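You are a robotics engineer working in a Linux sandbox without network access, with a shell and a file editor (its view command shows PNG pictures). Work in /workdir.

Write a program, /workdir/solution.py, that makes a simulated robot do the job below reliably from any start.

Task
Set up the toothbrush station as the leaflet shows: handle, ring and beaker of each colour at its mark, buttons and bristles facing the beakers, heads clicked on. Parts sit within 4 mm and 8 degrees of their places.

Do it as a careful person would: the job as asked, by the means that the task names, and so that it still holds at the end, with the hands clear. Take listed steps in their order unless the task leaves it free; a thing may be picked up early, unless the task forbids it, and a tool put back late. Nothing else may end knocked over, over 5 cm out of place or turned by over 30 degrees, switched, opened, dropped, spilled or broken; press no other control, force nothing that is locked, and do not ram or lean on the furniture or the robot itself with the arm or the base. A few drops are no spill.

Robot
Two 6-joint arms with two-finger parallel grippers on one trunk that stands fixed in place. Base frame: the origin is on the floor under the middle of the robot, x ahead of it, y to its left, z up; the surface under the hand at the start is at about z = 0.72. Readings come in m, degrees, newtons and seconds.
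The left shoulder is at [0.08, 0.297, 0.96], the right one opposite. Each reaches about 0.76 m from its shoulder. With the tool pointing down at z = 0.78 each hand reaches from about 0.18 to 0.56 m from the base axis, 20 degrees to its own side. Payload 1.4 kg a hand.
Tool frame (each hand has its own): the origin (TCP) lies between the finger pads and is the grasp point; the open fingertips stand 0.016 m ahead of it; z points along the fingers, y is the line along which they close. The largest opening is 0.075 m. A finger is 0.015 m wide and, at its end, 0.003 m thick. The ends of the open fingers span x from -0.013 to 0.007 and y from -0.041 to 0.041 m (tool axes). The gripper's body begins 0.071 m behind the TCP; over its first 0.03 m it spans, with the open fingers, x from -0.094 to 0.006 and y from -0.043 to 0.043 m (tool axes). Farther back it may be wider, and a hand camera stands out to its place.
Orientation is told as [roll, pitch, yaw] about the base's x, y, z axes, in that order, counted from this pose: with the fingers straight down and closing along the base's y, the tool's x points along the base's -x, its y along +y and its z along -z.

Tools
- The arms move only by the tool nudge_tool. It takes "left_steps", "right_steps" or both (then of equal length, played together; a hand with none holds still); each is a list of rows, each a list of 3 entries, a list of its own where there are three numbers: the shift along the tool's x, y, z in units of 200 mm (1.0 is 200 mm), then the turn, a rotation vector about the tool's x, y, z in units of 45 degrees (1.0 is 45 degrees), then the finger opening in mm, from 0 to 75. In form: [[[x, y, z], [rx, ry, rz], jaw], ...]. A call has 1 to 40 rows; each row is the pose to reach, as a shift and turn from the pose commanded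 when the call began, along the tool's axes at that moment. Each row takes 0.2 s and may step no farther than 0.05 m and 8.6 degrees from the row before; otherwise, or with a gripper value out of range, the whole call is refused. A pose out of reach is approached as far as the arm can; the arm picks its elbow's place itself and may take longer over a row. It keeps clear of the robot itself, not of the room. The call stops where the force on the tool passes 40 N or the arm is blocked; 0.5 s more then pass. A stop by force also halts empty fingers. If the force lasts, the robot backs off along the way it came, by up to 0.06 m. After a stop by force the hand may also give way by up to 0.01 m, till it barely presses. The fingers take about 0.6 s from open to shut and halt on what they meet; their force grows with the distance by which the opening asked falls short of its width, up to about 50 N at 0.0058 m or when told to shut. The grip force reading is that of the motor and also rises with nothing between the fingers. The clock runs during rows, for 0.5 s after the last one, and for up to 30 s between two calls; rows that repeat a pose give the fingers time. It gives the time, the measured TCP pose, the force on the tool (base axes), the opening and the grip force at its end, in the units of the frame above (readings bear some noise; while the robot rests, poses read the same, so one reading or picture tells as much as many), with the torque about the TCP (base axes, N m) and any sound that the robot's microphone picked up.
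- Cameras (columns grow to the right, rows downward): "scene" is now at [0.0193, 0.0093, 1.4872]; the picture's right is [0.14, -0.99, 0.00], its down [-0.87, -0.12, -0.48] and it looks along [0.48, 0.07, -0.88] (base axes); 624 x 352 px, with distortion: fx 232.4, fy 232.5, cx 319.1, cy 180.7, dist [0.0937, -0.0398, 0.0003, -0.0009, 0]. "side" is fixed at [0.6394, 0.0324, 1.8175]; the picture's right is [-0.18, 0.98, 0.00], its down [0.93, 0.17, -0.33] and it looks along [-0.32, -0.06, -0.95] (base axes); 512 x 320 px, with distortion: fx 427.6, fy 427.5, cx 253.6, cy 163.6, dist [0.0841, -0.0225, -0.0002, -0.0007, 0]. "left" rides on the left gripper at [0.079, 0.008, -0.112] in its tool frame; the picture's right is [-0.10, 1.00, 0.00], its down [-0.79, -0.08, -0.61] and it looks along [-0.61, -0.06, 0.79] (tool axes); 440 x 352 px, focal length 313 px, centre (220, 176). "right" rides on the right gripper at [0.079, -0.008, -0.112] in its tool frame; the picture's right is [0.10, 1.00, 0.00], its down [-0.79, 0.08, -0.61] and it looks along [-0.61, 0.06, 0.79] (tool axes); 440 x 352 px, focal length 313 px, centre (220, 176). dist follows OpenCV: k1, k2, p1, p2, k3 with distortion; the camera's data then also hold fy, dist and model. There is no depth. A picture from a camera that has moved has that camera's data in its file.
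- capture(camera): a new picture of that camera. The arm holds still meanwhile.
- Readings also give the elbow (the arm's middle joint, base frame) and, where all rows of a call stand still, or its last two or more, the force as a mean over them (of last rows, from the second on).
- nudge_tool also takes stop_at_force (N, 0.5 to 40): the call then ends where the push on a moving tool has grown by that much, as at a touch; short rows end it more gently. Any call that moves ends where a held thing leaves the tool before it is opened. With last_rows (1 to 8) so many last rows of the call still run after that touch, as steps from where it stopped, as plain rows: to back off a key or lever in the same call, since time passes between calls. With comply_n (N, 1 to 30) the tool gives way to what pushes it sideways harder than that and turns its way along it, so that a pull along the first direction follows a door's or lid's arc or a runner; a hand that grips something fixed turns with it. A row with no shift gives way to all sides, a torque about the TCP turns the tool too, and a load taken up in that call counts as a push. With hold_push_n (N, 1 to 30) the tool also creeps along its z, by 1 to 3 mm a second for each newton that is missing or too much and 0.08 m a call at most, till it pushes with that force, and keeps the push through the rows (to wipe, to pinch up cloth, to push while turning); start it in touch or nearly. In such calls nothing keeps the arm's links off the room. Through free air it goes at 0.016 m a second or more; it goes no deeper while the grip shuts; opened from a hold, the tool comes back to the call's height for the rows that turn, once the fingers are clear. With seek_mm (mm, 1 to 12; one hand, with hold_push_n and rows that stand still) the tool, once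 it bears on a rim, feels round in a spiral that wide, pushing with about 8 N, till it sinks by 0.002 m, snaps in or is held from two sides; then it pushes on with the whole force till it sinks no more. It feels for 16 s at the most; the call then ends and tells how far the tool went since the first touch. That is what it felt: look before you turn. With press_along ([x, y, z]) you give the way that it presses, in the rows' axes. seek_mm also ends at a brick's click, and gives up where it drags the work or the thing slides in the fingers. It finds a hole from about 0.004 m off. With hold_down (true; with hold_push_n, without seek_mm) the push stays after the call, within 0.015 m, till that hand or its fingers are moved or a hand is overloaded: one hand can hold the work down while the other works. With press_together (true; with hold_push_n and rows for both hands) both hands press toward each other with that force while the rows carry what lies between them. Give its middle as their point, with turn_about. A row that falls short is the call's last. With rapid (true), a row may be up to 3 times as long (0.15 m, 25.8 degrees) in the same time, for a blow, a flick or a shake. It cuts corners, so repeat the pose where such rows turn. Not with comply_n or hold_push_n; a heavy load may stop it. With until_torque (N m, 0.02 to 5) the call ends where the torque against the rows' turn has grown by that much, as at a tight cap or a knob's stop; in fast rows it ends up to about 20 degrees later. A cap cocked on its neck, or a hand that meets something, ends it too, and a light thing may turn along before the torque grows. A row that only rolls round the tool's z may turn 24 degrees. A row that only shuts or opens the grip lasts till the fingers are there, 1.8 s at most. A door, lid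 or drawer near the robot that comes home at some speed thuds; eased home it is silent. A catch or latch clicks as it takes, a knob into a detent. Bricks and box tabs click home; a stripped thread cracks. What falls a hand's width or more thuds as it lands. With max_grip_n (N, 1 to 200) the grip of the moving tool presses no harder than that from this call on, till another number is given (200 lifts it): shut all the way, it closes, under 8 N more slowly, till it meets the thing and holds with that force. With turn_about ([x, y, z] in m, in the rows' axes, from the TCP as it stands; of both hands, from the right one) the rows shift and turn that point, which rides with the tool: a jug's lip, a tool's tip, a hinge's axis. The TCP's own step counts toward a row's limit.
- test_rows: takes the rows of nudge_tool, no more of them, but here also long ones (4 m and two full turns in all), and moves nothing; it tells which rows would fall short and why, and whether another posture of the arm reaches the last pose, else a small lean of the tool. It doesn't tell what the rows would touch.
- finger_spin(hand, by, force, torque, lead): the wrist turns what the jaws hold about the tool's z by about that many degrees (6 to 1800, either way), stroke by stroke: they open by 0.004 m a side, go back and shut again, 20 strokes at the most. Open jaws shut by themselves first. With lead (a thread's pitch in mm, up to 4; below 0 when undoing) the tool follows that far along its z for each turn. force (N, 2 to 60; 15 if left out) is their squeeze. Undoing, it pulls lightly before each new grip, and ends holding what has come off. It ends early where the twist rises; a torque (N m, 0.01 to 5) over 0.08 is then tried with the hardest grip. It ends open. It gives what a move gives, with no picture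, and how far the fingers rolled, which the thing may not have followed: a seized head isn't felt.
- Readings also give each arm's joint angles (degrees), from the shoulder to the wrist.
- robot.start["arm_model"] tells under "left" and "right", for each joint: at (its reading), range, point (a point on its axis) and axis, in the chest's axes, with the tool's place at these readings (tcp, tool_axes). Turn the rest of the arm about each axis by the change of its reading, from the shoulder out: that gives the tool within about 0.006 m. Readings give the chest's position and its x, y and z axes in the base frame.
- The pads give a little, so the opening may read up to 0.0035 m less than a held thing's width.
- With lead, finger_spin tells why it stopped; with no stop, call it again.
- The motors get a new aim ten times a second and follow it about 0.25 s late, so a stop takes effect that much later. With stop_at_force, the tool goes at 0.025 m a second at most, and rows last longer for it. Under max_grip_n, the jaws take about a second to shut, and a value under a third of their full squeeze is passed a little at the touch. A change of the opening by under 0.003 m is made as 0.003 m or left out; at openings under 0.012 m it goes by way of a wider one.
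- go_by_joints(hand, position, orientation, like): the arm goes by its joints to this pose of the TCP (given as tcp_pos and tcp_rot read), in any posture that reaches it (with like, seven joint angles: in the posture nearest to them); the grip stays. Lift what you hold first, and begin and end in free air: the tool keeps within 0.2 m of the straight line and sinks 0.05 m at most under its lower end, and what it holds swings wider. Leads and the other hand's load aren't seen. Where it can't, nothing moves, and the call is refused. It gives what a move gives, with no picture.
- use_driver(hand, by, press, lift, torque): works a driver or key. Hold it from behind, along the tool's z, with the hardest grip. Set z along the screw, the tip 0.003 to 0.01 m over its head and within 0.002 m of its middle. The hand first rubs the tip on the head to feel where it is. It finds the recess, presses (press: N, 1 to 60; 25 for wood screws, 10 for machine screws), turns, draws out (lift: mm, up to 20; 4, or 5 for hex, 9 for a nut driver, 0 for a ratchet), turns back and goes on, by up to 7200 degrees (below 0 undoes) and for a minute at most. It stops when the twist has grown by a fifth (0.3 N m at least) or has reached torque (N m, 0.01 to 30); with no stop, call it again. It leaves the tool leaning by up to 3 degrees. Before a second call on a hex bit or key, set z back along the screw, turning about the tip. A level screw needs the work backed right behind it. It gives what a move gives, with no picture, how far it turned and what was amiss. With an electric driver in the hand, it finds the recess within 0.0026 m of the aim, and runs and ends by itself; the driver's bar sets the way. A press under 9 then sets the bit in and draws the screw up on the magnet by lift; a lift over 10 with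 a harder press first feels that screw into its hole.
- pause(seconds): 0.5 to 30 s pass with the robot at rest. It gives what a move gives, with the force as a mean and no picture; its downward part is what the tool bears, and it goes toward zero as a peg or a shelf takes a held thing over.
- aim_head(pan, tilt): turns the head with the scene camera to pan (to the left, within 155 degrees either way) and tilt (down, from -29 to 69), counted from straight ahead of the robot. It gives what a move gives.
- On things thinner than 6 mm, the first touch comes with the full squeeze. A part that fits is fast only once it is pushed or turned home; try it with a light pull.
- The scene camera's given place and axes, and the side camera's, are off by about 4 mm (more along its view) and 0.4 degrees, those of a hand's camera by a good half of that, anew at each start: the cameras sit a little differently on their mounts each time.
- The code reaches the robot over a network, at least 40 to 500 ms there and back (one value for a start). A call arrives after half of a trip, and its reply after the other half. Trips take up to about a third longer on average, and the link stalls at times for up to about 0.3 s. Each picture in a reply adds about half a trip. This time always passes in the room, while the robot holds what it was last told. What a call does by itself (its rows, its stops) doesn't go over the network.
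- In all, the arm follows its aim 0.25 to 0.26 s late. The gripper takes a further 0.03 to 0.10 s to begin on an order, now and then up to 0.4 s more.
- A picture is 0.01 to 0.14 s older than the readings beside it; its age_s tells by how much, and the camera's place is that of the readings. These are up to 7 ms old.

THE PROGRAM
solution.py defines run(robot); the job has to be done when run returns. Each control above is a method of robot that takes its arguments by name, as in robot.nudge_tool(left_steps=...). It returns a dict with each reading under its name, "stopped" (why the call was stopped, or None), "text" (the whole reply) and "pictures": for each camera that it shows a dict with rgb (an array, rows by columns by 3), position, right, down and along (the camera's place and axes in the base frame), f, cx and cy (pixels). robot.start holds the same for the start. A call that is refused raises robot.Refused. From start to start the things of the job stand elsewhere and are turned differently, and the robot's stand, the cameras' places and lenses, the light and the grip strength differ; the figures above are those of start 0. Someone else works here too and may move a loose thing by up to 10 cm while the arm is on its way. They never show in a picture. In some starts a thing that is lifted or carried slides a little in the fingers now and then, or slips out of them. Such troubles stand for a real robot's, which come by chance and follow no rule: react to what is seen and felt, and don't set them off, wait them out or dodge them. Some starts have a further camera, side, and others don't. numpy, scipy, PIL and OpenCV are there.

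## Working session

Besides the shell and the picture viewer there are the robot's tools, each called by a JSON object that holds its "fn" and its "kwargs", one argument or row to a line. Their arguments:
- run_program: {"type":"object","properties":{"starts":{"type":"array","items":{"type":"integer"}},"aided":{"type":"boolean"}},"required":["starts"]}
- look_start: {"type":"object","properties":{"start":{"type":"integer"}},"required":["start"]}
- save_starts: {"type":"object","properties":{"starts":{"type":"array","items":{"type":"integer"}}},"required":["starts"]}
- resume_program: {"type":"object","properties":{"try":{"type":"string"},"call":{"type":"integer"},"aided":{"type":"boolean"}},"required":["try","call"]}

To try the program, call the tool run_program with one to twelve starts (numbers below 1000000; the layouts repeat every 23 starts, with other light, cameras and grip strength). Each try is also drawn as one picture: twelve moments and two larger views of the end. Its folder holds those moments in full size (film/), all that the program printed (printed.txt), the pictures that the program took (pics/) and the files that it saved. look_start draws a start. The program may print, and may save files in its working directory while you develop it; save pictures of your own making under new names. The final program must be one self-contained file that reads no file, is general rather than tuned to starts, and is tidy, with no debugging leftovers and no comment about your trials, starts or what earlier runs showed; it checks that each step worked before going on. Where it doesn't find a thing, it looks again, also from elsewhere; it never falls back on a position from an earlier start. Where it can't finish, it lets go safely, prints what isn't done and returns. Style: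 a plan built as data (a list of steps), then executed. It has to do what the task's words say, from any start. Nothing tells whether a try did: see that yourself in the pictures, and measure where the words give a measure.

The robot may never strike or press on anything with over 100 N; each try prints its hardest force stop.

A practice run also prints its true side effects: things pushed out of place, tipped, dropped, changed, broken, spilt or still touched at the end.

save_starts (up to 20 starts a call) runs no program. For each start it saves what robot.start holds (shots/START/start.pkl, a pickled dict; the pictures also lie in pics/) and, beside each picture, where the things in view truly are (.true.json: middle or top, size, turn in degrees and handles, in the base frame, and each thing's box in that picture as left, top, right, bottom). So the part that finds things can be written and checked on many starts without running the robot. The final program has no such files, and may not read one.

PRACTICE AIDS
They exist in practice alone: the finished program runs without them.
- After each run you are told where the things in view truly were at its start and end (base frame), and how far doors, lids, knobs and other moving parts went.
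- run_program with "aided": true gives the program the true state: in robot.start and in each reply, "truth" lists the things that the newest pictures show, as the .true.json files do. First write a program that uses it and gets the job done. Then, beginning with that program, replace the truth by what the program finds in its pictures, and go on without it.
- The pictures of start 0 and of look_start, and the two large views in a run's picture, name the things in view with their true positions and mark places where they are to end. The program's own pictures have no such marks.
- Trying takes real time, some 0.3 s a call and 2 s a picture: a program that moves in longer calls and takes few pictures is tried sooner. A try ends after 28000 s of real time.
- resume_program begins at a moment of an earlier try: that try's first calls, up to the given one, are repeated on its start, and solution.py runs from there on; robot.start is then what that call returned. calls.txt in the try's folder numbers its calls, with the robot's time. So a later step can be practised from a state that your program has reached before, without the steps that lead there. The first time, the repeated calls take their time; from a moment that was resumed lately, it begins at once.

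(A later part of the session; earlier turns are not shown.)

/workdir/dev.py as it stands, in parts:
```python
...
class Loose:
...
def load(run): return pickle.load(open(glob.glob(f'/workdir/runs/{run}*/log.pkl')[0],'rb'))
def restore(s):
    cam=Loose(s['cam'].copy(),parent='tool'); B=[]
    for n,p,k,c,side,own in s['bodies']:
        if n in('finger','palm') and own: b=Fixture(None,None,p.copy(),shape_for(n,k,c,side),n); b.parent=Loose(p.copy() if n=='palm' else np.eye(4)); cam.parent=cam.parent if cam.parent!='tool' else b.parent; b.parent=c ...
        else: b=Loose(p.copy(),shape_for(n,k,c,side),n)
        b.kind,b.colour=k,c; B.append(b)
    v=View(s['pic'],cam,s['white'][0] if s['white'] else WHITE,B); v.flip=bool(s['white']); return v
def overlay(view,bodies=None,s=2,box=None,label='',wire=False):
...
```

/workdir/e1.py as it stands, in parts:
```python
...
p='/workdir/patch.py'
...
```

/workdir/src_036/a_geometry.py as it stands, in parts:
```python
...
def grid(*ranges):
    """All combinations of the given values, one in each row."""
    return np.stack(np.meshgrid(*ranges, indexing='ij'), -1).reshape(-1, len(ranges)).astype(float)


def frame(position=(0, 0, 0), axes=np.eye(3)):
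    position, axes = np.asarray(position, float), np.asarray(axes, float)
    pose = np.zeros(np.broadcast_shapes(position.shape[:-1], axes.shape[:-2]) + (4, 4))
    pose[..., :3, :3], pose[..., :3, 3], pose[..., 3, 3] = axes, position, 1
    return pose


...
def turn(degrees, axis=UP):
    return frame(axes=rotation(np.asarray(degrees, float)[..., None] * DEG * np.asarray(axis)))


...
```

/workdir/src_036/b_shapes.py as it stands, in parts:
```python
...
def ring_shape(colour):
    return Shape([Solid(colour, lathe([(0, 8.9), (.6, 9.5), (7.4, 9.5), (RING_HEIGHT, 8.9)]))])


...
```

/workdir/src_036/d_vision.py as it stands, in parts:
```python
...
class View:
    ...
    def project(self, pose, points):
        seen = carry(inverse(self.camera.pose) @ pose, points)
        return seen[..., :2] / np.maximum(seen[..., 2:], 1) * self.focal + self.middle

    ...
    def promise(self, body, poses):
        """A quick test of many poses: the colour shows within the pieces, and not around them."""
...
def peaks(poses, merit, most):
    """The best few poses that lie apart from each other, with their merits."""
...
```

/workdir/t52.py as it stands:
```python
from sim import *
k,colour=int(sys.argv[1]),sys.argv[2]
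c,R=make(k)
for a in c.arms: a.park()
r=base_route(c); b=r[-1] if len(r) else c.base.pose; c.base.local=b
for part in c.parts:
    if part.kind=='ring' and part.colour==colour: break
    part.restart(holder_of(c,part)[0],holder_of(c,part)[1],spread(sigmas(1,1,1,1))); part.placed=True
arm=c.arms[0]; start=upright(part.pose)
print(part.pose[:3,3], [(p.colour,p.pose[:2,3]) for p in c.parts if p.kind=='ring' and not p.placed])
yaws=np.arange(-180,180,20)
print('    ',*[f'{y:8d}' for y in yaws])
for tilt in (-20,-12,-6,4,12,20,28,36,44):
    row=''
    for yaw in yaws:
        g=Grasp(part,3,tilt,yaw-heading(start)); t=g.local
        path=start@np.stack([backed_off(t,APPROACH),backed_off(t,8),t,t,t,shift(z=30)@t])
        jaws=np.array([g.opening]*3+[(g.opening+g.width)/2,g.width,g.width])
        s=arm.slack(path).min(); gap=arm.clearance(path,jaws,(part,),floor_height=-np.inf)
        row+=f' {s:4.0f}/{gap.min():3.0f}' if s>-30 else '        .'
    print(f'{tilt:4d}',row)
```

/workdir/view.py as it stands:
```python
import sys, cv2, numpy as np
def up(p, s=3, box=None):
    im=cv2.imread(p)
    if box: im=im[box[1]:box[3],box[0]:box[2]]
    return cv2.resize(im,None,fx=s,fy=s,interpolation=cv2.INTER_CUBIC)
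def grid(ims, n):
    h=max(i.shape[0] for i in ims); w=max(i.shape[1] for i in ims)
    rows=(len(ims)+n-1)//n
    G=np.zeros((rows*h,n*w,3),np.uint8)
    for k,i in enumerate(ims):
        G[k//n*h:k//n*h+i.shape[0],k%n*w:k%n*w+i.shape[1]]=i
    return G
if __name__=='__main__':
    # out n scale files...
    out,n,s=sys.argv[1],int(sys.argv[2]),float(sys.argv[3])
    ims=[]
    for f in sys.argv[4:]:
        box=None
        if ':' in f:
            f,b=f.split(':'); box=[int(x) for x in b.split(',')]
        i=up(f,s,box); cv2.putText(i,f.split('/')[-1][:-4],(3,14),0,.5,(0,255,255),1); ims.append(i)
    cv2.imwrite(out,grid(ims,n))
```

```bash
cd /workdir && python3 t52.py 18 blue; grep -n -i -E "ring|draw|^!" runs/037_start317/say.txt | grep -v -E "^[0-9]+: #" | head -70 | cut -c1-160
```

```text
[225. 268. 720.] [('blue', array([225., 268.])), ('pink', array([335., 190.])), ('green', array([250., 322.])), ('yellow', array([262., 231.]))]
         -180     -160     -140     -120     -100      -80      -60      -40      -20        0       20       40       60       80      100      120      140      160
 -20         .   -5/-112    6/-107   16/-107   25/-23   34/ -2   40/ -2   44/ -2   43/ -2   43/ -1   44/ -2   39/ -2   33/ -2   25/ -2   15/-23    5/-107   -6/-107        .
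 -12         .   -8/-121    6/-121   14/-111   21/-13   28/ -2   33/ -2   36/ -2   38/ -2   38/ -1   36/ -2   32/ -2   27/ -2   20/ -2   13/-13    5/-111  -11/-121        .
  -6         .  -14/-121    7/-121   13/-93   18/ -4   23/ -2   28/ -2   30/ -2   32/-29   32/-37   30/-39   27/-22   23/ -2   18/ -2   12/ -4    6/-93  -17/-121        .
   4         .  -25/-109   -2/-106   13/-66   15/ -2   18/ -2   19/ -2   21/-43   21/-88   21/-90   21/-89   19/-70   17/-28   15/ -2   13/ -2   -4/-66  -27/-106        .
  12         .        .  -12/-77    8/-47   15/ -2   14/ -2   14/-19   13/-81   13/-118   13/-126   13/-120   14/-107   14/-67   15/ -2    6/ -2  -14/-47        .        .
  20         .        .  -21/-43   -3/-25   16/ -2   12/ -1    9/-42    6/-117    5/-137    5/-180    6/-117    9/-117   12/-93   15/ -1   -4/ -2  -22/-25        .        .
  28         .        .  -28/ -7  -12/ -2    5/ -2   11/ -1    5/-63   -0/-123   -3/-159   -3/-177    0/-125    6/-123   12/-107    4/ -1  -14/ -2  -29/ -2        .        .
  36         .        .        .  -21/ -2   -6/ -2   13/ -1    3/-83   -6/-120  -12/-147  -11/-137   -5/-120    4/-120   11/-98   -8/ -1  -23/ -2        .        .        .
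  44         .        .        .  -29/ -2  -17/ -2   -1/ -6    3/-91  -10/-123        .        .   -9/-123    4/-123   -3/-121  -18/ -6        .        .        .        .
22:    found pink ring [331.3 190.  723.5] -88 err [-3.7 -0.  -1.5]
23:    found yellow ring [258.2 231.8 724. ] -94 err [-3.8  0.8 -1. ]
34:    found green ring [246.5 323.  723.3] -92 err [-3.5  1.  -1.7]
41:    found blue ring [220.  269.8 723.8] -91 err [-5.   1.8  3.8]
149:== set in the blue ring 0 420s
152:   draw out -89.9571393996792 22.0 [-9.9  9.9  0. ]
156:   drawn [ 1.  -0.8  1. ] [0.8 0.5 1.3]
157:   drawn [-8.3 10.  -0.1] [ 0.5 -1.1 -0.8]
159:! set in the blue ring the blue ring did not come along #200
160:== set in the blue ring 1 481s
187:! set in the blue ring the blue ring is not to be seen #226
188:== set in the blue ring 2 536s
195:    found blue ring [214.4 274.3 723.8] -88 err [-4.6 -0.7  3.8]
198:   draw out -87.82100788310508 14.0 [-3.6 13.5  0. ]
202:   drawn [ 0.  -0.4  2.7] [-0.5  0.1  8. ]
203:   drawn [0.8 8.6 2. ] [ 0.1 -2.   3.7]
204:   drawn [ 1.  13.8  2. ] [ 0.3 -2.   3.9]
206:! set in the blue ring there is no clear grasp of the blue ring #254
207:== set in the pink ring 0 605s
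232:== set in the green ring 0 693s
238:! set in the green ring the green ring is no longer where it was #300
239:== set in the green ring 1 710s
266:! set in the green ring the green ring is not to be seen #326
267:== set in the green ring 2 760s
294:! set in the green ring the green ring is not to be seen #352
295:== set in the yellow ring 0 805s
321:== set in the blue ring 3 898s
324:   draw out 271.1393116820159 14.0 [-7.  12.1  0. ]
328:   drawn [ 0.2 -0.2  2.7] [0.1 0.9 7.4]
329:   drawn [-3.7 10.8  1.8] [ 0.1 -1.1  2.1]
331:! set in the blue ring there is no clear grasp of the blue ring #416
332:== set in the blue ring 4 959s
335:   draw out 88.74103907725205 14.0 [-3.6 13.5  0. ]
339:   drawn [0.1 0.1 2.8] [-0.6 -0.7  8.2]
340:   drawn [0.1 6.6 2.7] [ 0.7 -1.4  6.1]
341:   drawn [ 0.3 10.8  2.9] [ 0.7 -1.3  5.1]
342:   drawn [ 0.1 18.9  2.6] [-0.5 -3.6  8.4]
344:! set in the blue ring there is no clear grasp of the blue ring #438
345:== set in the green ring 3 1022s
348:    found green ring [342.  323.4 723.6] -89 err [-2.   0.4 -1.4]
446:== set in the blue ring 5 1369s
449:   draw out 88.93888344231347 22.0 [-3.6 13.5  0. ]
453:   drawn [0.3 0.  2.5] [-1.   0.3  6. ]
454:   drawn [1.2 9.4 2.9] [ 0.7 -2.1  7.5]
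455:   drawn [ 1.  15.7  2.5] [-0.4 -3.  10.3]
457:! set in the blue ring there is no clear grasp of the blue ring #601
458:== set in the blue ring 6 1431s
461:   draw out 86.43055630947434 14.0 [-3.6 13.5  0. ]
465:   drawn [0.4 0.2 2.3] [ 0.  -0.1  6.8]
466:   drawn [-0.7 10.   2.4] [ 0.1 -2.   5.5]
467:   drawn [-0.9 14.4  2.4] [ 0.2 -1.7  5.6]
469:! set in the blue ring there is no clear grasp of the blue ring #622
471:! set in the blue head its ring is not in place #622
473:! set in the blue head its ring is not in place #622
475:! set in the blue head its ring is not in place #622
477:! set in the blue head its ring is not in place #622
479:! set in the blue head its ring is not in place #622
553:! set in the blue head its ring is not in place #723
555:! set in the blue head its ring is not in place #723
```

```bash
cd /workdir && sed -n 149,159p runs/037_start317/say.txt | cut -c1-200; sed -n 195,239p runs/037_start317/say.txt | cut -c1-200; cat two.py | head -30
```

```text
== set in the blue ring 0 420s
   vantage [-8 340 65 0] [-32 340 55 0] [16 340 55 0]
 #180 v62 L: base n165 0.94 x0 d0.5; left tray n233 0.99 x0 d0.2
   draw out -89.9571393996792 22.0 [-9.9  9.9  0. ]
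 #183 v63 L: base n130 0.73 x1 d1.3; left tray n169 0.98 x9 d1.8; blue ring n36 0.97 x5 d3.5
   felt 4.9 lag 9.3
 #189 v64 L: base n129 0.76 x2 d1.8; blue ring n40 0.90 x3 d1.0
   drawn [ 1.  -0.8  1. ] [0.8 0.5 1.3]
   drawn [-8.3 10.  -0.1] [ 0.5 -1.1 -0.8]
 #200 v65 L: base n148 0.76 x0 d0.4; blue ring MISS n34 0.29 x0/n35 0.26 x1 d6.4
! set in the blue ring the blue ring did not come along #200
    found blue ring [214.4 274.3 723.8] -88 err [-4.6 -0.7  3.8]
   vantage [0 380 55 0] [-8 340 65 0] [-24 380 55 18]
 #234 v82 L: base n194 0.92 x0 d0.5; left tray n211 0.99 x4 d1.5
   draw out -87.82100788310508 14.0 [-3.6 13.5  0. ]
 #237 v83 L: left tray n124 0.91 x0 d0.5; blue ring n36 0.86 x5 d4.2
   felt 1.0 lag 5.5
 #243 v84 L: blue ring n42 0.86 x0 d0.1
   drawn [ 0.  -0.4  2.7] [-0.5  0.1  8. ]
   drawn [0.8 8.6 2. ] [ 0.1 -2.   3.7]
   drawn [ 1.  13.8  2. ] [ 0.3 -2.   3.9]
 #254 v85 L: blue ring n35 0.29 x1/n35 0.80 x1 d6.0
! set in the blue ring there is no clear grasp of the blue ring #254
== set in the pink ring 0 605s
   vantage [-8 340 65 0] [-32 340 55 0] [16 340 55 0]
 #256 v86 L: base n149 0.95 x1 d1.1; left tray n232 0.98 x1 d0.5
   grasp 3 20 421.9316957902179 -330.0
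 #258 v87 L: base n281 0.80 x1 d1.2; left tray n119 1.00 x2 d0.8; pink ring n36 1.00 x1 d0.4
   felt 0.6 lag 5.1
 #264 v88 L: base n233 0.75 x1 d0.7; pink ring n41 1.00 x0 d0.2
   miss [ 0.1 -0.3 -0.3] width 17.6 18.2
   lifted lag 2.0
 #271 v89 L: base n286 0.80 x0 d0.3; pink ring n34 1.00 x0 d0.4
   vantage [72 280 12 0] [80 310 28 0] [64 310 20 0]
 #273 v90 R: base n116 0.99 x2 d1.3; blue handle n52 0.83 x1 d0.4; pink handle n78 0.91 x0 d0.2; green handle n57 0.77 x0 d0.1; finger n18 0.83 x0 d0.2; finger n33 0.88 x2 d0.7; pink ring n15 1.00 x0 
 #275 v91 L: base n344 0.98 x2 d1.2; blue handle n102 0.89 x0 d0.2; pink handle n71 0.93 x0 d0.2; green handle n99 0.87 x0 d0.1; yellow handle n78 0.77 x0 d0.3; pink ring n21 0.95 x0 d0.1
 #276 v92 R: base n113 1.00 x1 d0.4; blue handle n52 0.87 x0 d0.2; pink handle n78 0.91 x0 d0.2; green handle n57 0.84 x0 d0.1; finger n20 1.00 x0 d0.0; finger n64 0.80 x2 d0.7; pink ring n27 0.96 x2 
 #279 v93 L: base n130 0.99 x0 d0.4; blue handle n103 0.85 x1 d0.3; pink handle n102 0.83 x0 d0.2; green handle n113 0.89 x1 d0.4; pink ring n34 0.97 x0 d0.1
 #281 v94 R: base n108 1.00 x1 d0.4; blue handle n52 0.83 x0 d0.1; pink handle n77 0.78 x0 d0.2; green handle n56 0.88 x0 d0.1; finger n20 0.90 x2 d0.6; finger n57 0.91 x0 d0.2; pink ring n26 0.96 x1 
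   above [ 0.1 -0.2 30.7] rot [-0.   0.  29.9]
   peck [0. 0.] -> [-0.4 -0.2 19.2] [-0.7  1.9 -0.8]
 #284 v95 R: base n109 1.00 x1 d0.2; blue handle n50 0.80 x0 d0.1; pink handle n74 0.86 x0 d0.2; green handle n55 0.85 x0 d0.1; finger n20 0.95 x1 d0.5; finger n57 0.89 x1 d0.3; pink ring n23 0.96 x1 
   above [ 0.7 -0.5 10.5] rot [-0.1  0.  29.8]
   peck [0. 0.] -> [-0.6 -0.   1.1] [-1.2  1.2  0. ]
   push 2 [-0.6 -0.8 -0.7] [-0.  -0.1 29.9] [ 0.6 -0.4  2.6]
 #294 v96 R: base n106 1.00 x1 d0.3; blue handle n51 0.86 x0 d0.1; pink handle n63 0.79 x0 d0.1; green handle n54 0.85 x0 d0.1; finger n23 0.83 x1 d0.7; finger n60 0.93 x2 d0.8
 #295 v97 L: base n175 1.00 x3 d1.2; blue handle n105 0.85 x0 d0.2; pink handle n91 0.86 x0 d0.1; green handle n108 0.93 x1 d0.3; yellow handle n22 1.00 x0 d0.1; pink ring n15 0.93 x1 d0.9
   left [-0.3  0.2 -0.6] rot [ 0.2 -0.1 29.8]
== set in the green ring 0 693s
   vantage [-8 340 65 0] [-32 340 55 0] [16 340 55 0]
 #297 v98 L: base n140 0.95 x0 d0.7; left tray n230 0.97 x1 d0.6
   regrasp [321.8 325.2 723.3]
   grasp 3 -6 91.00255038590784 110.00000000000001
 #300 v99 L: left tray n163 0.97 x0 d0.3; green ring MISS n36 0.00 x0/n36 0.00 x0 d0.0
! set in the green ring the green ring is no longer where it was #300
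== set in the green ring 1 710s
# two.py cols scale run:k[:name:w:h] ...
from dev import *
ims=[]; C={}
for a in sys.argv[3:]:
    run,k,*r=a.split(':'); L=C.setdefault(run,None) or load(run); C[run]=L; v=restore(L['views'][int(k)]); bx=None
    if r: bx=around(v,[b for b in v.bodies if r[0] in b.name][0],*map(int,r[1:]))
    ims.append(overlay(v,s=int(sys.argv[2]),box=bx,label=run[4:]+' v'+k,wire=True))
cv2.imwrite('v/a.png',tiles(ims,int(sys.argv[1])))
```

```bash
cd /workdir && rm -f v/a.png && python3 two.py 3 1 037_start317:63 037_start317:64 037_start317:65 037_start317:85 037_start317:98 037_start317:99
```

```text
(no output)
```

View /workdir/v/a.png

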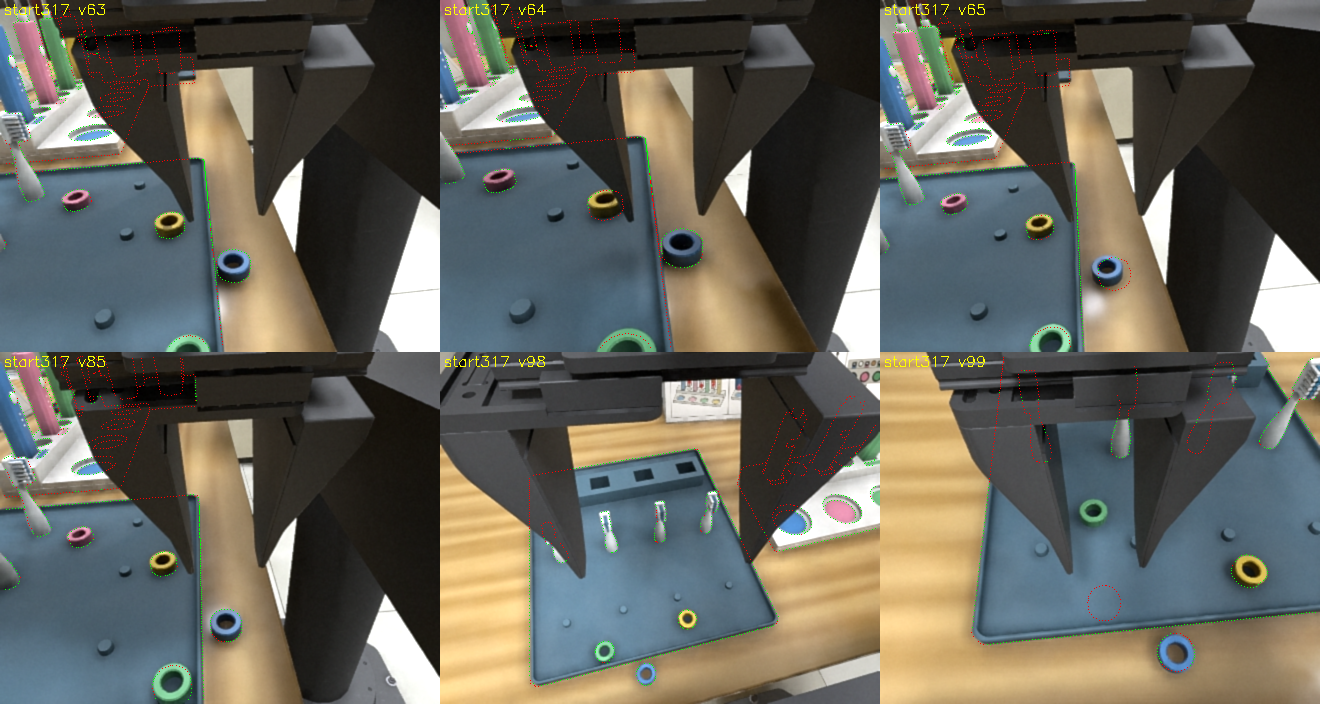

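```bash
cd /workdir && sed -n 239,294p runs/037_start317/say.txt | cut -c1-150 | head -60; sed -n 345,350p runs/037_start317/say.txt | cut -c1-200
```

```text
== set in the green ring 1 710s
   vantage [-24 340 55 18] [48 340 55 -18] [8 340 75 0]
 #302 v100 L: 
   vantage [56 340 85 0] [8 340 75 0] [64 340 55 -18]
 #304 v101 L: 
   vantage [24 340 65 0] [24 380 55 18] [-40 340 55 0]
 #306 v102 L: 
   vantage [8 340 55 0] [-16 380 55 0] [-40 340 55 0]
 #308 v103 L: 
   vantage [8 340 55 0] [-40 340 55 0] [24 340 65 0]
 #310 v104 L: base n207 0.81 x0 d0.4
   vantage [8 340 45 0] [-8 340 55 0] [8 380 55 0]
 #312 v105 L: 
   vantage [8 340 55 0] [24 380 55 18] [24 340 65 0]
 #314 v106 L: 
   vantage [-40 340 55 0] [-24 380 55 18] [8 340 55 0]
 #316 v107 L: base n255 0.71 x0 d0.4
   vantage [24 340 65 0] [-56 340 45 18] [-64 340 65 0]
 #318 v108 L: base n160 0.85 x1 d1.2
   vantage [8 340 55 0] [24 380 55 18] [24 380 45 18]
 #320 v109 L: 
   vantage [-40 340 55 0] [-16 380 55 0] [8 340 55 0]
 #322 v110 L: base n321 0.81 x1 d1.0
   vantage [24 340 65 0] [56 380 55 0] [40 340 55 0]
 #324 v111 L: 
   vantage [-64 340 55 0] [-40 340 65 18] [-48 380 55 0]
 #326 v112 L: base n315 0.86 x0 d0.5
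! set in the green ring the green ring is not to be seen #326
== set in the green ring 2 760s
   vantage [40 340 65 0] [-32 340 65 0] [32 340 75 0]
 #328 v113 L: 
   vantage [16 340 75 0] [80 340 55 -18] [-48 380 55 18]
 #330 v114 L: 
   vantage [16 340 65 0] [-16 340 55 0] [-32 340 65 0]
 #332 v115 L: 
   vantage [0 380 55 0] [-16 340 55 0] [-8 340 45 18]
 #334 v116 L: base n107 0.71 x0 d0.7
   vantage [-8 340 65 0] [-24 380 55 18] [8 380 55 0]
 #336 v117 L: base n210 0.89 x1 d1.2
   vantage [0 380 55 0] [-8 340 45 18] [-24 380 55 18]
 #338 v118 L: 
   vantage [0 380 55 0] [16 340 65 0] [16 380 55 0]
 #340 v119 L: 
   vantage [0 380 55 0] [-24 380 55 18] [-24 340 65 0]
 #342 v120 L: base n401 0.87 x2 d1.6
   vantage [-32 340 75 0] [24 340 65 -18] [-64 340 65 0]
 #344 v121 L: base n104 0.70 x2/n105 0.70 x1 d2.0
   vantage [0 380 55 0] [8 340 45 0] [16 380 55 0]
 #346 v122 L: 
   vantage [0 380 55 0] [-24 380 55 18] [-48 340 55 0]
 #348 v123 L: base n164 0.87 x0 d0.6
   vantage [16 340 65 0] [40 340 55 0] [-16 340 55 0]
 #350 v124 L: 
   vantage [-32 340 65 0] [0 380 55 0] [-48 340 55 0]
 #352 v125 L: base n222 0.83 x0 d0.6
! set in the green ring the green ring is not to be seen #352
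== set in the green ring 3 1022s
   vantage [48 340 55 -18] [-24 340 65 0] [8 340 75 0]
 #440 v146 L: base n217 0.83 x1 d1.2
    found green ring [342.  323.4 723.6] -89 err [-2.   0.4 -1.4]
   vantage [0 340 65 0] [-32 340 55 -18] [0 380 55 0]
 #442 v147 L: base n184 0.92 x1 d1.2; left tray n222 0.99 x1 d0.7
```

```bash
cd /workdir && cat src/d_vision.py; cat dev.py
```

```text
# ---------------------------------------------------------------------------- vision

# hue and its tolerance, the range of saturation, and the range of brightness as a share of white
COLOURS = {
    'blue': (210, 14, .42, 1.1, .12, 2), 'pink': (340, 22, .19, 1.1, .14, 2),
    'green': (137, 28, .21, 1.1, .12, 2), 'yellow': (49, 7, .45, 1.1, .16, 2),
    'mint': (173, 13, .40, 1.1, .14, 2), 'orange': (26, 7, .62, 1.1, .2, 2),
    'sand': (264, 28, .16, 1.1, .14, 2), 'cork': (32, 9, .28, .68, .22, 2),
    'wood': (35, 10, .27, .66, .25, 2), 'white': (0, 999, -.1, .17, .36, 2),
    'dark': (0, 999, -.1, .45, -.1, .45), 'hole': (0, 999, -.1, .3, -.1, 2),
    'tray': (204, 22, .14, .5, .1, 2),
}
NEUTRAL = ('white', 'dark', 'hole', 'cork')
WHITE = np.array([205., 202., 195.])
LOOK_GAP = 1.6


def likeness(rgb, colour, shade=1., gloss=1.):
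    """From 0 to 1, how much white-balanced pixels look like a colour.

    A shade below 1 lets darker pixels pass, and a gloss below 1 paler ones.
    """
    hue, tolerance, pale, vivid, dim, bright = COLOURS[colour]
    tolerance, pale = tolerance / gloss ** .5, pale * gloss if pale > 0 else pale
    hsv = cv2.cvtColor(np.float32(rgb).reshape(-1, 1, 3), cv2.COLOR_RGB2HSV).reshape(rgb.shape)
    tolerance = tolerance * (1 + 1.5 * ramp(hsv[..., 2], .25, .05))
    return (ramp(abs(wrap(hsv[..., 0] - hue)), 1.3 * tolerance, .7 * tolerance)
            * ramp(hsv[..., 1], pale - .05, pale + .05) * ramp(hsv[..., 1], vivid + .05, vivid - .05)
            * ramp(hsv[..., 2] / shade, dim - .05, dim + .05) * ramp(hsv[..., 2], bright + .05, bright - .05))


def pick_pixels(image, pixels, border=cv2.BORDER_CONSTANT):
    flat = np.float32(pixels).reshape(-1, 2)
    padded = np.zeros((-(-len(flat) // 1024) * 1024 + 1024, 2), np.float32)
    padded[:len(flat)] = flat
    values = cv2.remap(image, padded.reshape(-1, 1024, 2), None, cv2.INTER_LINEAR, borderMode=border)
    return values.reshape((-1,) + image.shape[2:])[:len(flat)].reshape(
        pixels.shape[:-1] + image.shape[2:])


def picture_pose(picture):
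    axes = np.array([picture['right'], picture['down'], picture['along']]).T
    return frame(np.array(picture['position']) * 1000, Rotation.from_matrix(axes).as_matrix())


def first_hits(eye, rays, poses):
    """The first piece that each ray meets, its body and its distance; poses maps the bodies."""
    depth = np.full(len(rays), np.inf)
    pieces, owners = np.full(len(rays), None), np.full(len(rays), None)
    for body, pose in poses.items():
        local_eye, local_rays = (eye - pose[:3, 3]) @ pose[:3, :3], rays @ pose[:3, :3]
        for solid in body.shape.solids:
            toward = solid.centre - local_eye
            tangent = toward @ toward - solid.radius ** 2
            near = np.nonzero(local_rays @ toward > (np.sqrt(tangent) if tangent > 0 else -np.inf))[0]
            if len(near) and not solid.window:
                entry = solid.entry(local_eye, local_rays[near])
                nearer = entry < depth[near]
                hit = near[nearer]
                depth[hit], pieces[hit], owners[hit] = entry[nearer], solid, body
    return pieces, owners, depth


class View:
    """One picture, with the camera body that took it and the bodies that may show in it."""

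    def __init__(self, picture, camera, white, bodies):
        rgb = picture['rgb']
        self.focal, self.middle = picture['f'], np.array([picture['cx'], picture['cy']]) - .5
        if 'dist' in picture:
            lens = np.array([[self.focal, 0, self.middle[0]], [0, self.focal, self.middle[1]],
                             [0, 0, 1]])
            rgb = cv2.undistort(rgb, lens, np.array(picture['dist']))
        self.rgb = cv2.GaussianBlur(np.float32(rgb / white), (0, 0), .6)
        self.size = np.array(rgb.shape[1::-1])
        self.camera, self.bodies, self.maps = camera, bodies, {}
        self.open = np.ones(rgb.shape[:2], np.float32)
        for body in bodies:
            if isinstance(body, Fixture) and camera.parent and body.parent is camera.parent:
                for solid in body.shape.solids:
                    self.paint(self.open, body.pose, solid, 0)

    def frozen(self):
        """This view for use after its camera has moved on."""
        view = copy.copy(self)
        view.camera, view.maps = Fixture(None, None, self.camera.pose), {}
        return view

    def project(self, pose, points):
        seen = carry(inverse(self.camera.pose) @ pose, points)
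        return seen[..., :2] / np.maximum(seen[..., 2:], 1) * self.focal + self.middle

    def rays(self, pixels):
        rays = np.c_[(pixels - self.middle) / self.focal, np.ones(len(pixels))]
        return unit(rays) @ self.camera.pose[:3, :3].T

    def within(self, pixels, margin=4):
        return ((pixels > margin) & (pixels < self.size - 1 - margin)).all(-1)

    def cast(self, pixels, body, pose):
        """What each pixel shows, with one body taken to be at the given pose."""
        poses = {**{other: other.pose for other in self.bodies}, body: pose}
        return first_hits(self.camera.pose[:3, 3], self.rays(pixels), poses)

    def contour(self, body, pose, spacing):
        """Points on the pieces' silhouettes, the outward normals there, and their pieces."""
        eye = (inverse(pose) @ self.camera.pose)[:3, 3]
        found = []
        for solid in body.shape.solids:
            facing = dot(solid.edge_normals, (eye - solid.edges[:, 0])[:, None]) > 0
            edges = solid.edges[facing[:, 0] != facing[:, 1]]
            if solid.colour is None or not len(edges):
                continue
            ends = self.project(pose, edges.reshape(-1, 3)).reshape(-1, 2, 2)
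            lengths = np.minimum(np.linalg.norm(ends[:, 1] - ends[:, 0], axis=1), 600) / spacing
            counts = np.diff(np.round(np.r_[0, np.cumsum(lengths)])).astype(int)
            points, owner = spread_along(edges, counts)
            normals = unit(np.cross(edges[:, 1] - edges[:, 0], edges[:, 0] - eye))[owner]
            normals *= np.sign(dot(normals, points - solid.inner))[:, None]
            found.append((points, normals, np.full(len(points), solid)))
        return [np.concatenate(column) for column in zip(*found)]

    def in_shade(self, points, solids):
        """Which points of white pieces lie deep between the own fingers, where they look black."""
        if not self.camera.parent:
            return np.zeros(len(points), bool)
        _, across, along = carry(inverse(self.camera.parent.pose), points).T
        return (abs(across) < 30) & (along < -2) & np.array([solid.colour == 'white' for solid in solids])

    def outline(self, body, pose, spacing=3.):
        """The part of the contour that should show in this picture."""
        points, normals, solids = self.contour(body, pose, spacing)
        relative = inverse(self.camera.pose) @ pose
        seen, pixels = carry(relative, points), self.project(pose, points)
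        outward = unit((normals @ relative[:3, :3].T)[:, :2])
        keep = np.nonzero(self.within(pixels) & (seen[:, 2] > 30) & (points[:, 2] > body.sunk)
                          & ~self.in_shade(carry(pose, points), solids))[0]
        probes = np.r_[pixels[keep] - LOOK_GAP * outward[keep], pixels[keep] + LOOK_GAP * outward[keep]]
        pieces, owners, depth = (np.split(a, 2) for a in self.cast(probes, body, pose))
        distance = np.linalg.norm(seen[keep], axis=1)
        shows = np.zeros(len(keep), bool)
        for k, solid in enumerate(solids[keep]):
            inside, outside, own = pieces[0][k], pieces[1][k], owners[1][k] is body
            if solid.window:
                shows[k] = inside is solid.window and outside is solid.window
            elif inside is solid and owners[0][k] is body:
                merges = outside and (outside.colour in (solid.colour, None) if own else
                                      outside.colour == solid.colour not in NEUTRAL)
                shows[k] = not merges and (own or depth[1][k] > distance[k] - 6)
        keep = keep[shows]
        return points[keep], normals[keep], solids[keep], pixels[keep], outward[keep]

    def find_edges(self, solids, pixels, outward, reach, dusk=.15):
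        """Per outline point: the best colour step, how sure it is, and if the background blends in.

        Pixels darker than dusk may be of any colour.
        """
        steps = np.arange(-reach - 2.5, reach + 2.6, .5)
        line = pixels[:, None] + steps[:, None] * outward[:, None]
        aside = outward[:, None, ::-1] * [1, -1]
        profile = sum(pick_pixels(self.rgb, line + k * aside, cv2.BORDER_REPLICATE)
                      for k in (-1, 0, 1)) / 3
        colours = np.array([solid.colour for solid in solids])
        alike, sheen = np.zeros((2,) + profile.shape[:2])
        for colour in set(colours):
            alike[colours == colour] = likeness(profile[colours == colour], colour, .4)
            sheen[colours == colour] = .5 * likeness(profile[colours == colour], colour, .4, .3)
        gloom = ramp(profile.max(-1) / np.reshape(dusk, (-1, 1)), 1, .55) * (colours != 'hole')[:, None]
        alike = np.maximum(alike, .7 * gloom)
        inner, outer = profile[:, :-8], profile[:, 8:]
        change = profile[:, 5:-3] - profile[:, 3:-5]
        tinted = ~np.isin(colours, NEUTRAL)[:, None]
        shading = unit(inner) * dot(change, unit(inner))[..., None]
        strength = np.linalg.norm(change - .75 * tinted[..., None] * shading, axis=-1)
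        fitting = np.maximum(alike, sheen)[:, :-8] * (1 - np.where(tinted, .9, .6) * alike[:, 8:])
        holes = colours == 'hole'
        fitting[holes] = (alike[:, 8:] * (change.sum(-1) > 0) * (outer.min(-1) > .4))[holes]
        crests = (strength[:, 1:-1] >= strength[:, :-2]) & (strength[:, 1:-1] > strength[:, 2:])
        merit = (fitting * strength / (strength + .03))[:, 1:-1] * crests * (strength[:, 1:-1] > .012)
        places = steps[5:-5]
        rows, best = np.arange(len(pixels)), (merit * np.exp(-(places / reach) ** 2)).argmax(1)
        before, at, after = (strength[rows, best + k] for k in range(3))
        offset = places[best] + .25 * np.clip((before - after) / (before - 2 * at + after - 1e-9), -1, 1)
        sure = ramp(merit[rows, best], .03, .35)
        blends = ((alike.min(1) > .5) & ~tinted[:, 0] & ~holes | (gloom[:, :4].mean(1) > .2)) & (sure < .3)
        return pixels + offset[:, None] * outward, sure, blends

    def track(self, body, guess, doubt, spacing=3.):
        """Fits the body's outline to the picture, from a small motion guess off its pose.

        Gives the fitted motion, the measurement in information form, the number of outline
        points that should show, and the share of them that lie on an edge.
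        """
        home, state = body.pose, np.r_[guess, 0, 0, 0, 0]
        eye = (inverse(home) @ self.camera.pose)[:3, 3]
        size_error = .5 / np.linalg.norm(body.shape.high - body.shape.low)
        prior = np.zeros((10, 10))
        prior[:6, :6] = np.linalg.inv(doubt)
        prior[6:, 6:] = np.diag(np.array([.25, .1, .1, size_error]) ** -2)
        for reach in (5., 3.5, 2.5, 2.):
            points, normals, solids, pixels, outward = self.outline(body, home @ motion(state[:6]), spacing)
            if len(points) < 8:
                return Fit(state[:6], None, None, len(points), 0.)
            shaded = ramp(np.linalg.norm(points - eye, axis=1), 175, 150) * np.isin(
                [solid.colour for solid in solids], NEUTRAL)
            edges, sure, blends = self.find_edges(solids, pixels, outward, reach, .15 + .4 * shaded)
            for _ in range(3):
                pose = home @ motion(state[:6])
                relative = inverse(self.camera.pose) @ pose
                gain = self.focal / carry(relative, points)[:, 2] / np.linalg.norm(
                    (normals @ relative[:3, :3].T)[:, :2], axis=1)
                slopes = np.c_[gain[:, None] * np.c_[np.cross(points, normals), normals],
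                               np.ones(len(points)), outward, gain * dot(points, normals)]
                misses = dot(edges - self.project(pose, points), outward) - slopes[:, 6:] @ state[6:]
                weights = sure / (1 + (misses / (reach / 4)) ** 2) ** 2 / (
                    .6 ** 2 * max(3 / spacing, len(points) / 150))
                information = slopes.T @ (slopes * weights[:, None])
                pull = slopes.T @ (weights * misses) + information @ state
                state = np.linalg.solve(information + prior, pull)
        count = len(points) - .8 * blends.sum()
        share = np.sum((sure > .3) & (abs(misses) < 1)) / count
        folded = information[:6, 6:] @ np.linalg.inv(information[6:, 6:] + prior[6:, 6:])
        return Fit(state[:6], information[:6, :6] - folded @ information[6:, :6],
                   pull[:6] - folded @ pull[6:], int(count), share)

    def evidence(self, colour, body):
        """A map from -1 to 1 for a colour, zero where the own hand or a known look-alike shows."""
        if (colour, body) not in self.maps:
            evidence = np.float32(2 * likeness(self.rgb, colour) - 1) * self.open
            for other in self.bodies:
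                for solid in other.shape.solids if other is not body else ():
                    if solid.colour == colour:
                        self.paint(evidence, other.pose, solid, 0)
            self.maps[colour, body] = cv2.GaussianBlur(evidence, (0, 0), .8)
        return self.maps[colour, body]

    def paint(self, image, pose, solid, value):
        if (carry(inverse(self.camera.pose) @ pose, solid.points)[:, 2] > 15).all():
            corners = np.int32(np.clip(self.project(pose, solid.points), -4000, 4000).round())
            cv2.fillConvexPoly(image, cv2.convexHull(corners), value)

    def scores(self, body, pose, candidates, occluded=True):
        """How well the colours just inside and outside the outline agree at poses near pose."""
        bodies, self.bodies = self.bodies, self.bodies if occluded else []
        points, normals, solids, _, _ = self.outline(body, pose, 2.)
        self.bodies = bodies
        useful = np.nonzero([solid.colour != 'hole' for solid in solids])[0]
        useful = useful[::max(1, len(useful) // 60)]
        total = np.zeros(len(candidates))
        colours = np.array([solid.colour for solid in solids[useful]])
        for colour in set(colours):
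            these = useful[colours == colour]
            distance = np.linalg.norm(carry(pose, points[these]) - self.camera.pose[:3, 3], axis=1)
            gap = normals[these] * np.clip(2.2 * distance / self.focal, 1.5, 4)[:, None]
            inside, outside = (pick_pixels(self.evidence(colour, body),
                                           self.project(candidates, points[these] + sign * gap))
                               for sign in (-1, 1))
            total += np.minimum(inside, (inside - outside) / 2).sum(1)
        return total / max(len(useful), 10)

    def search(self, body, doubt, rounds=3):
        """The small motion, drawn from the doubt, at which the body's colours agree best."""
        random = np.random.default_rng(0)
        root, home = np.linalg.cholesky(doubt), body.pose
        draws = random.normal(size=(2500, 6)) * 1.4
        for size in .35 * .45 ** np.arange(rounds):
            merit = self.scores(body, home, home @ motion(draws @ root.T))
            merit -= .004 * dot(draws, draws)
            best = draws[np.argsort(-merit)[:12]]
            draws = np.r_[best, np.repeat(best, 50, 0) + random.normal(size=(600, 6)) * size]
        return root @ best[0]

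    def promise(self, body, poses):
        """A quick test of many poses: the colour shows within the pieces, and not around them."""
        keys = [solid for solid in body.shape.solids if solid.colour not in (*NEUTRAL, None)]
        keys = keys or [solid for solid in body.shape.solids if solid.colour == 'white'][:1]
        keys = [solid for solid in keys if solid.radius > .8 * max(key.radius for key in keys)]
        merit = np.zeros(len(poses))
        for solid in keys:
            radius, _, height = (solid.high - solid.low) / 2
            centres = carry(poses, solid.centre[None])
            away = unit((centres - self.camera.pose[:3, 3]) * [1, 1, 0])
            axes = np.concatenate([np.cross(away, UP), away, UP + 0 * away], 1)
            within, beyond = min(.62 * radius, 6.5), 1.25 * radius + 3
            levels = np.linspace(max(-.6 * height, body.sunk + 3 - solid.centre[2]), .7 * height, 3)
            probes = (grid((-within, within), (-.55 * within,), levels),
                      grid((-beyond, beyond), (0,), levels),
                      np.array([(0, beyond, height + 2), (0, -beyond, -height - 2)]))
            inside, beside, ends = (
                pick_pixels(self.evidence(solid.colour, body),
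                            self.project(np.eye(4), centres + offsets @ axes)) for offsets in probes)
            inside, beside = inside.mean(1), beside.mean(1)
            merit += np.minimum(inside, (inside - beside) / 2) - .4 * np.maximum(ends, 0).sum(1)
        return merit / len(keys)

    def whiten(self, pixels, share):
        """Makes the lightest share of these pixels white; gives the factor, which is 1 if there are few."""
        colours = pick_pixels(self.rgb, pixels[self.within(pixels)])
        if len(colours) < 15:
            return 1.
        white = np.median(colours[colours[:, 2] >= np.quantile(colours[:, 2], 1 - share)], 0)
        self.rgb, self.maps = self.rgb / white, {}
        return white

    def balance(self, base, pose):
        """Makes the bare top of the base white; gives the factor."""
        points = grid(np.linspace(-140, 140, 29), (-57, 4, 10, 56), (PLATE_TOP,))
        points[points[:, 1] > BLOCK_FRONT, 2] = BLOCK_TOP
        pixels = self.project(pose, points)
        bare = [owner is base and piece.colour == 'white'
                for piece, owner, _ in zip(*self.cast(pixels, base, pose))]
        return self.whiten(pixels[bare], .5)


def peaks(poses, merit, most):
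    """The best few poses that lie apart from each other, with their merits."""
    merit, found = merit.copy(), []
    while len(found) < most and merit.max(initial=0) > .12:
        found.append((poses[merit.argmax()], merit.max()))
        merit[np.linalg.norm(poses[:, :3] - found[-1][0][:3], axis=1) @ [40, 40, 40, 1] < 25] = -1
    return found


class Fit:
    def __init__(self, small, information, pull, count, share):
        self.small, self.information, self.pull = small, information, pull
        self.count, self.share = count, share


import pickle,glob,sys,json,time,copy
exec(''.join(open(f).read() for f in sorted(glob.glob('/workdir/src/[a-z]_*.py'))))
from view import grid as tiles
from scipy.spatial import cKDTree
np.set_printoptions(precision=2,suppress=True,linewidth=190)
class Loose:
    sunk=-np.inf
    def __init__(s,pose,shape=None,name='',parent=None): s.pose,s.shape,s.name,s.parent=pose,shape,name,parent
_sh={}
def shape_for(name,kind,colour,side):
    k=(name,tuple(side))
    if k not in _sh:
        _sh[k]={'base':base_shape,'handle':lambda:handle_shape(colour),'ring':lambda:ring_shape(colour),'beaker':lambda:beaker_shape(colour),'dispenser':lambda:dispenser_shape(colour),'timer':lambda:timer_shape(0),'head':lambda:head_shape(0),
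          'tray':lambda:tray_shape(int(colour=='right')),'finger':lambda:finger_shape(side[0]),'palm':lambda:palm_shape(side[0])}[kind or name]()
    return _sh[k]
def load(run): return pickle.load(open(glob.glob(f'/workdir/runs/{run}*/log.pkl')[0],'rb'))
def restore(s):
    cam=Loose(s['cam'].copy(),parent='tool'); B=[]
    for n,p,k,c,side,own in s['bodies']:
        if n in('finger','palm') and own: b=Fixture(None,None,p.copy(),shape_for(n,k,c,side),n); b.parent=Loose(p.copy() if n=='palm' else np.eye(4)); cam.parent=cam.parent if cam.parent!='tool' else b.parent; b.parent=cam.parent
        else: b=Loose(p.copy(),shape_for(n,k,c,side),n)
        b.kind,b.colour=k,c; B.append(b)
    v=View(s['pic'],cam,s['white'][0] if s['white'] else WHITE,B); v.flip=bool(s['white']); return v
def overlay(view,bodies=None,s=2,box=None,label='',wire=False):
    im=cv2.resize(np.uint8(np.clip(view.rgb*215,0,255))[...,::-1],None,fx=s,fy=s,interpolation=cv2.INTER_CUBIC)
    for b in view.bodies if bodies is None else bodies:
        if all(x.colour is None for x in b.shape.solids):
            if wire:
                for x in b.shape.solids:
                    if (carry(inverse(view.camera.pose)@b.pose,x.points)[:,2]>15).all(): cv2.polylines(im,[cv2.convexHull(np.int32((view.project(b.pose,x.points)+.5)*s))],True,(255,255,0),1)
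            continue
        P,N,S,px,o=view.outline(b,b.pose)
        if not len(P): continue
        e,sure,_=view.find_edges(S,px,o,2.5)
        for p,q,w in zip(px,e,sure):
            c=np.int32((p+.5)*s); im[c[1]-(s>2):c[1]+1+(s>1),c[0]-(s>2):c[0]+1+(s>1)]=(0,0,255) if w<.3 or np.linalg.norm(p-q)>1 else (0,255,0)
    if box is not None: im=im[max(0,box[1])*s:box[3]*s,max(0,box[0])*s:box[2]*s]
    if view.flip: im=im[::-1,::-1]
    im=np.ascontiguousarray(im); cv2.putText(im,label,(3,14),0,.5,(0,255,255),1); return im
def around(view,b,w=50,h=None):
    c=np.int32(view.project(b.pose,b.shape.centre[None])[0]); h=h or w; return c[0]-w,c[1]-h,c[0]+w,c[1]+h
def fitdims(items,build,D,free,iters=7,loose=sigmas(1,2,1.5,1.5),sig=1.5,dil=.15,keep=False):
    D=dict(D); homes=[b.pose.copy() for v,b in items]
    for it in range(iters):
        A=np.eye(len(free))/sig**2; g=np.zeros(len(free)); cache={}; shares=[]; rms=[]
        for (v,b),home in zip(items,homes):
            if b.colour not in cache: cache[b.colour]=[build(b.colour,D)]+[build(b.colour,{**D,k:D[k]+.05}) for k in free]
            shapes=cache[b.colour]; b.shape=shapes[0]; g0=np.zeros(6)
            if keep: g0=between(home,b.pose); b.pose=home
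            f=v.track(b,g0,np.diag(loose**2)); shares.append(f.share)
            if f.count<15: continue
            b.pose=b.pose@motion(f.small)
            P,N,S,px,o=v.outline(b,b.pose,2.); e,sure,_=v.find_edges(S,px,o,3.5 if it<3 else 2.); r=dot(e-px,o)
            idx=np.array([shapes[0].solids.index(s) for s in S]); res=[]
            for sh in shapes:
                Pc,Nc,Sc=v.contour(Loose(b.pose,sh),b.pose,.5); ic=np.array([sh.solids.index(s) for s in Sc]); pc=v.project(b.pose,Pc)
                oc=unit((Nc@(inverse(v.camera.pose)@b.pose)[:3,:3].T)[:,:2])
                _,j=cKDTree(np.c_[pc,ic*1e3,oc*3]).query(np.c_[px,idx*1e3,o*3]); res.append(dot(pc[j]-px,oc[j]))
            JD=np.clip((np.array(res[1:])-res[0]).T/.05,-6,6)
            rel=inverse(v.camera.pose)@b.pose; gain=v.focal/carry(rel,P)[:,2]/np.linalg.norm((N@rel[:3,:3].T)[:,:2],axis=1)
            J=np.c_[gain[:,None]*np.c_[np.cross(P,N),N],np.ones(len(P))]; w=sure/(1+(r/(1.5 if it<3 else .6))**2)/.5**2
            H=np.linalg.inv(J.T@(J*w[:,None])+np.diag(1/np.r_[loose,dil]**2)); B=J.T@(JD*w[:,None])
            A+=JD.T@(JD*w[:,None])-B.T@H@B; g+=JD.T@(w*r)-B.T@H@(J.T@(w*r))
            if (sure>.3).any(): rms.append(np.median(abs(r[sure>.3])))
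        d=np.linalg.solve(A,g)
        for k,x in zip(free,d): D[k]+=x
    sd=np.sqrt(np.diag(np.linalg.inv(A)))
    print(' '.join(f'{k}={D[k]:.2f}±{s:.2f}' for k,s in zip(free,sd)),'| share',np.round(np.mean(shares),2),'med',np.round(np.mean(rms),2),len(items))
    return D
def gather(runs,kind,far=260,least=30,share=.45,racks=False,wide=sigmas(1,8,4,2),when=lambda s:True):
    items=[]
    for run in runs:
        for s in load(run)['views'][1:]:
            if not when(s) or not s['white']: continue
            v=restore(s)
            for b in list(v.bodies):
                if b.kind!=kind or np.linalg.norm(b.pose[:3,3]-v.camera.pose[:3,3])>far: continue
                if not v.within(v.project(b.pose,b.shape.centre[None]),20).all(): continue
                D=np.diag(wide**2); f=v.track(b,v.search(b,D),D)
                if f.count>=least and f.share>share:
                    b.pose=b.pose@motion(f.small); items.append((v,b))
                    if racks: b.sunk=22
    return items
def sheet(items,n=6,s=2,w=65,h=115,cols=6):
    cv2.imwrite('v/a.png',tiles([overlay(v,[b],s=s,box=around(v,b,w,h)) for v,b in items[::max(1,len(items)//n)][:n]],cols))
if __name__=='__main__':
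    # run columns scale views...
    L=load(sys.argv[1]); ims=[]
    for a in sys.argv[4:]:
        k,*r=a.split(':'); v=restore(L['views'][int(k)]); bx=None
        if r: bx=around(v,[b for b in v.bodies if r[0] in b.name][0],*map(int,r[1:]))
        ims.append(overlay(v,s=int(sys.argv[3]),box=bx,label='v'+k,wire=True))
    cv2.imwrite('v/a.png',tiles(ims,int(sys.argv[2])))
```

```bash
cd /workdir && cat > t56.py <<'E'
from dev import *
L=load('037_start317'); ims=[]
for k in (100,101,102,104,113,146):
    v=restore(L['views'][k])
    ring=Loose(frame((344,323,724))@turn(-90),ring_shape('green'),'green ring'); ring.kind='ring'; ring.colour='green'
    v.bodies=[b for b in v.bodies if b.name!='green ring']
    places=grid(np.arange(180,820,5.),np.arange(-620,620,5.),(724,)); poses=frame(places)@turn(-90)
    m=v.promise(ring,poses); pk=peaks(poses,m,3)
    print(k,[(p[:3,3],round(x,2)) for p,x in pk], v.project(ring.pose,np.zeros((1,3))), L['views'][k]['white'])
    ims.append(overlay(v,[ring],s=1,label=str(k)))
cv2.imwrite('v/a.png',tiles(ims,3))
E
rm -f v/a.png; python3 t56.py
```

```text
100 [(array([345., 320., 724.]), np.float64(0.98))] [[165.55 156.8 ]] [array([164.83, 162.35, 152.65])]
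101 [] [[130.29 198.57]] [array([164.83, 162.35, 152.65])]
102 [(array([345., 325., 724.]), np.float64(0.92))] [[223.14 129.14]] [array([164.83, 162.35, 152.65])]
104 [(array([345., 325., 724.]), np.float64(0.99))] [[289.8   97.78]] [array([164.83, 162.35, 152.65])]
113 [(array([345., 325., 724.]), np.float64(1.0))] [[189.16 163.39]] [array([164.83, 162.35, 152.65])]
146 [(array([345., 325., 724.]), np.float64(1.0))] [[276.6  151.14]] [array([164.83, 162.35, 152.65])]
```

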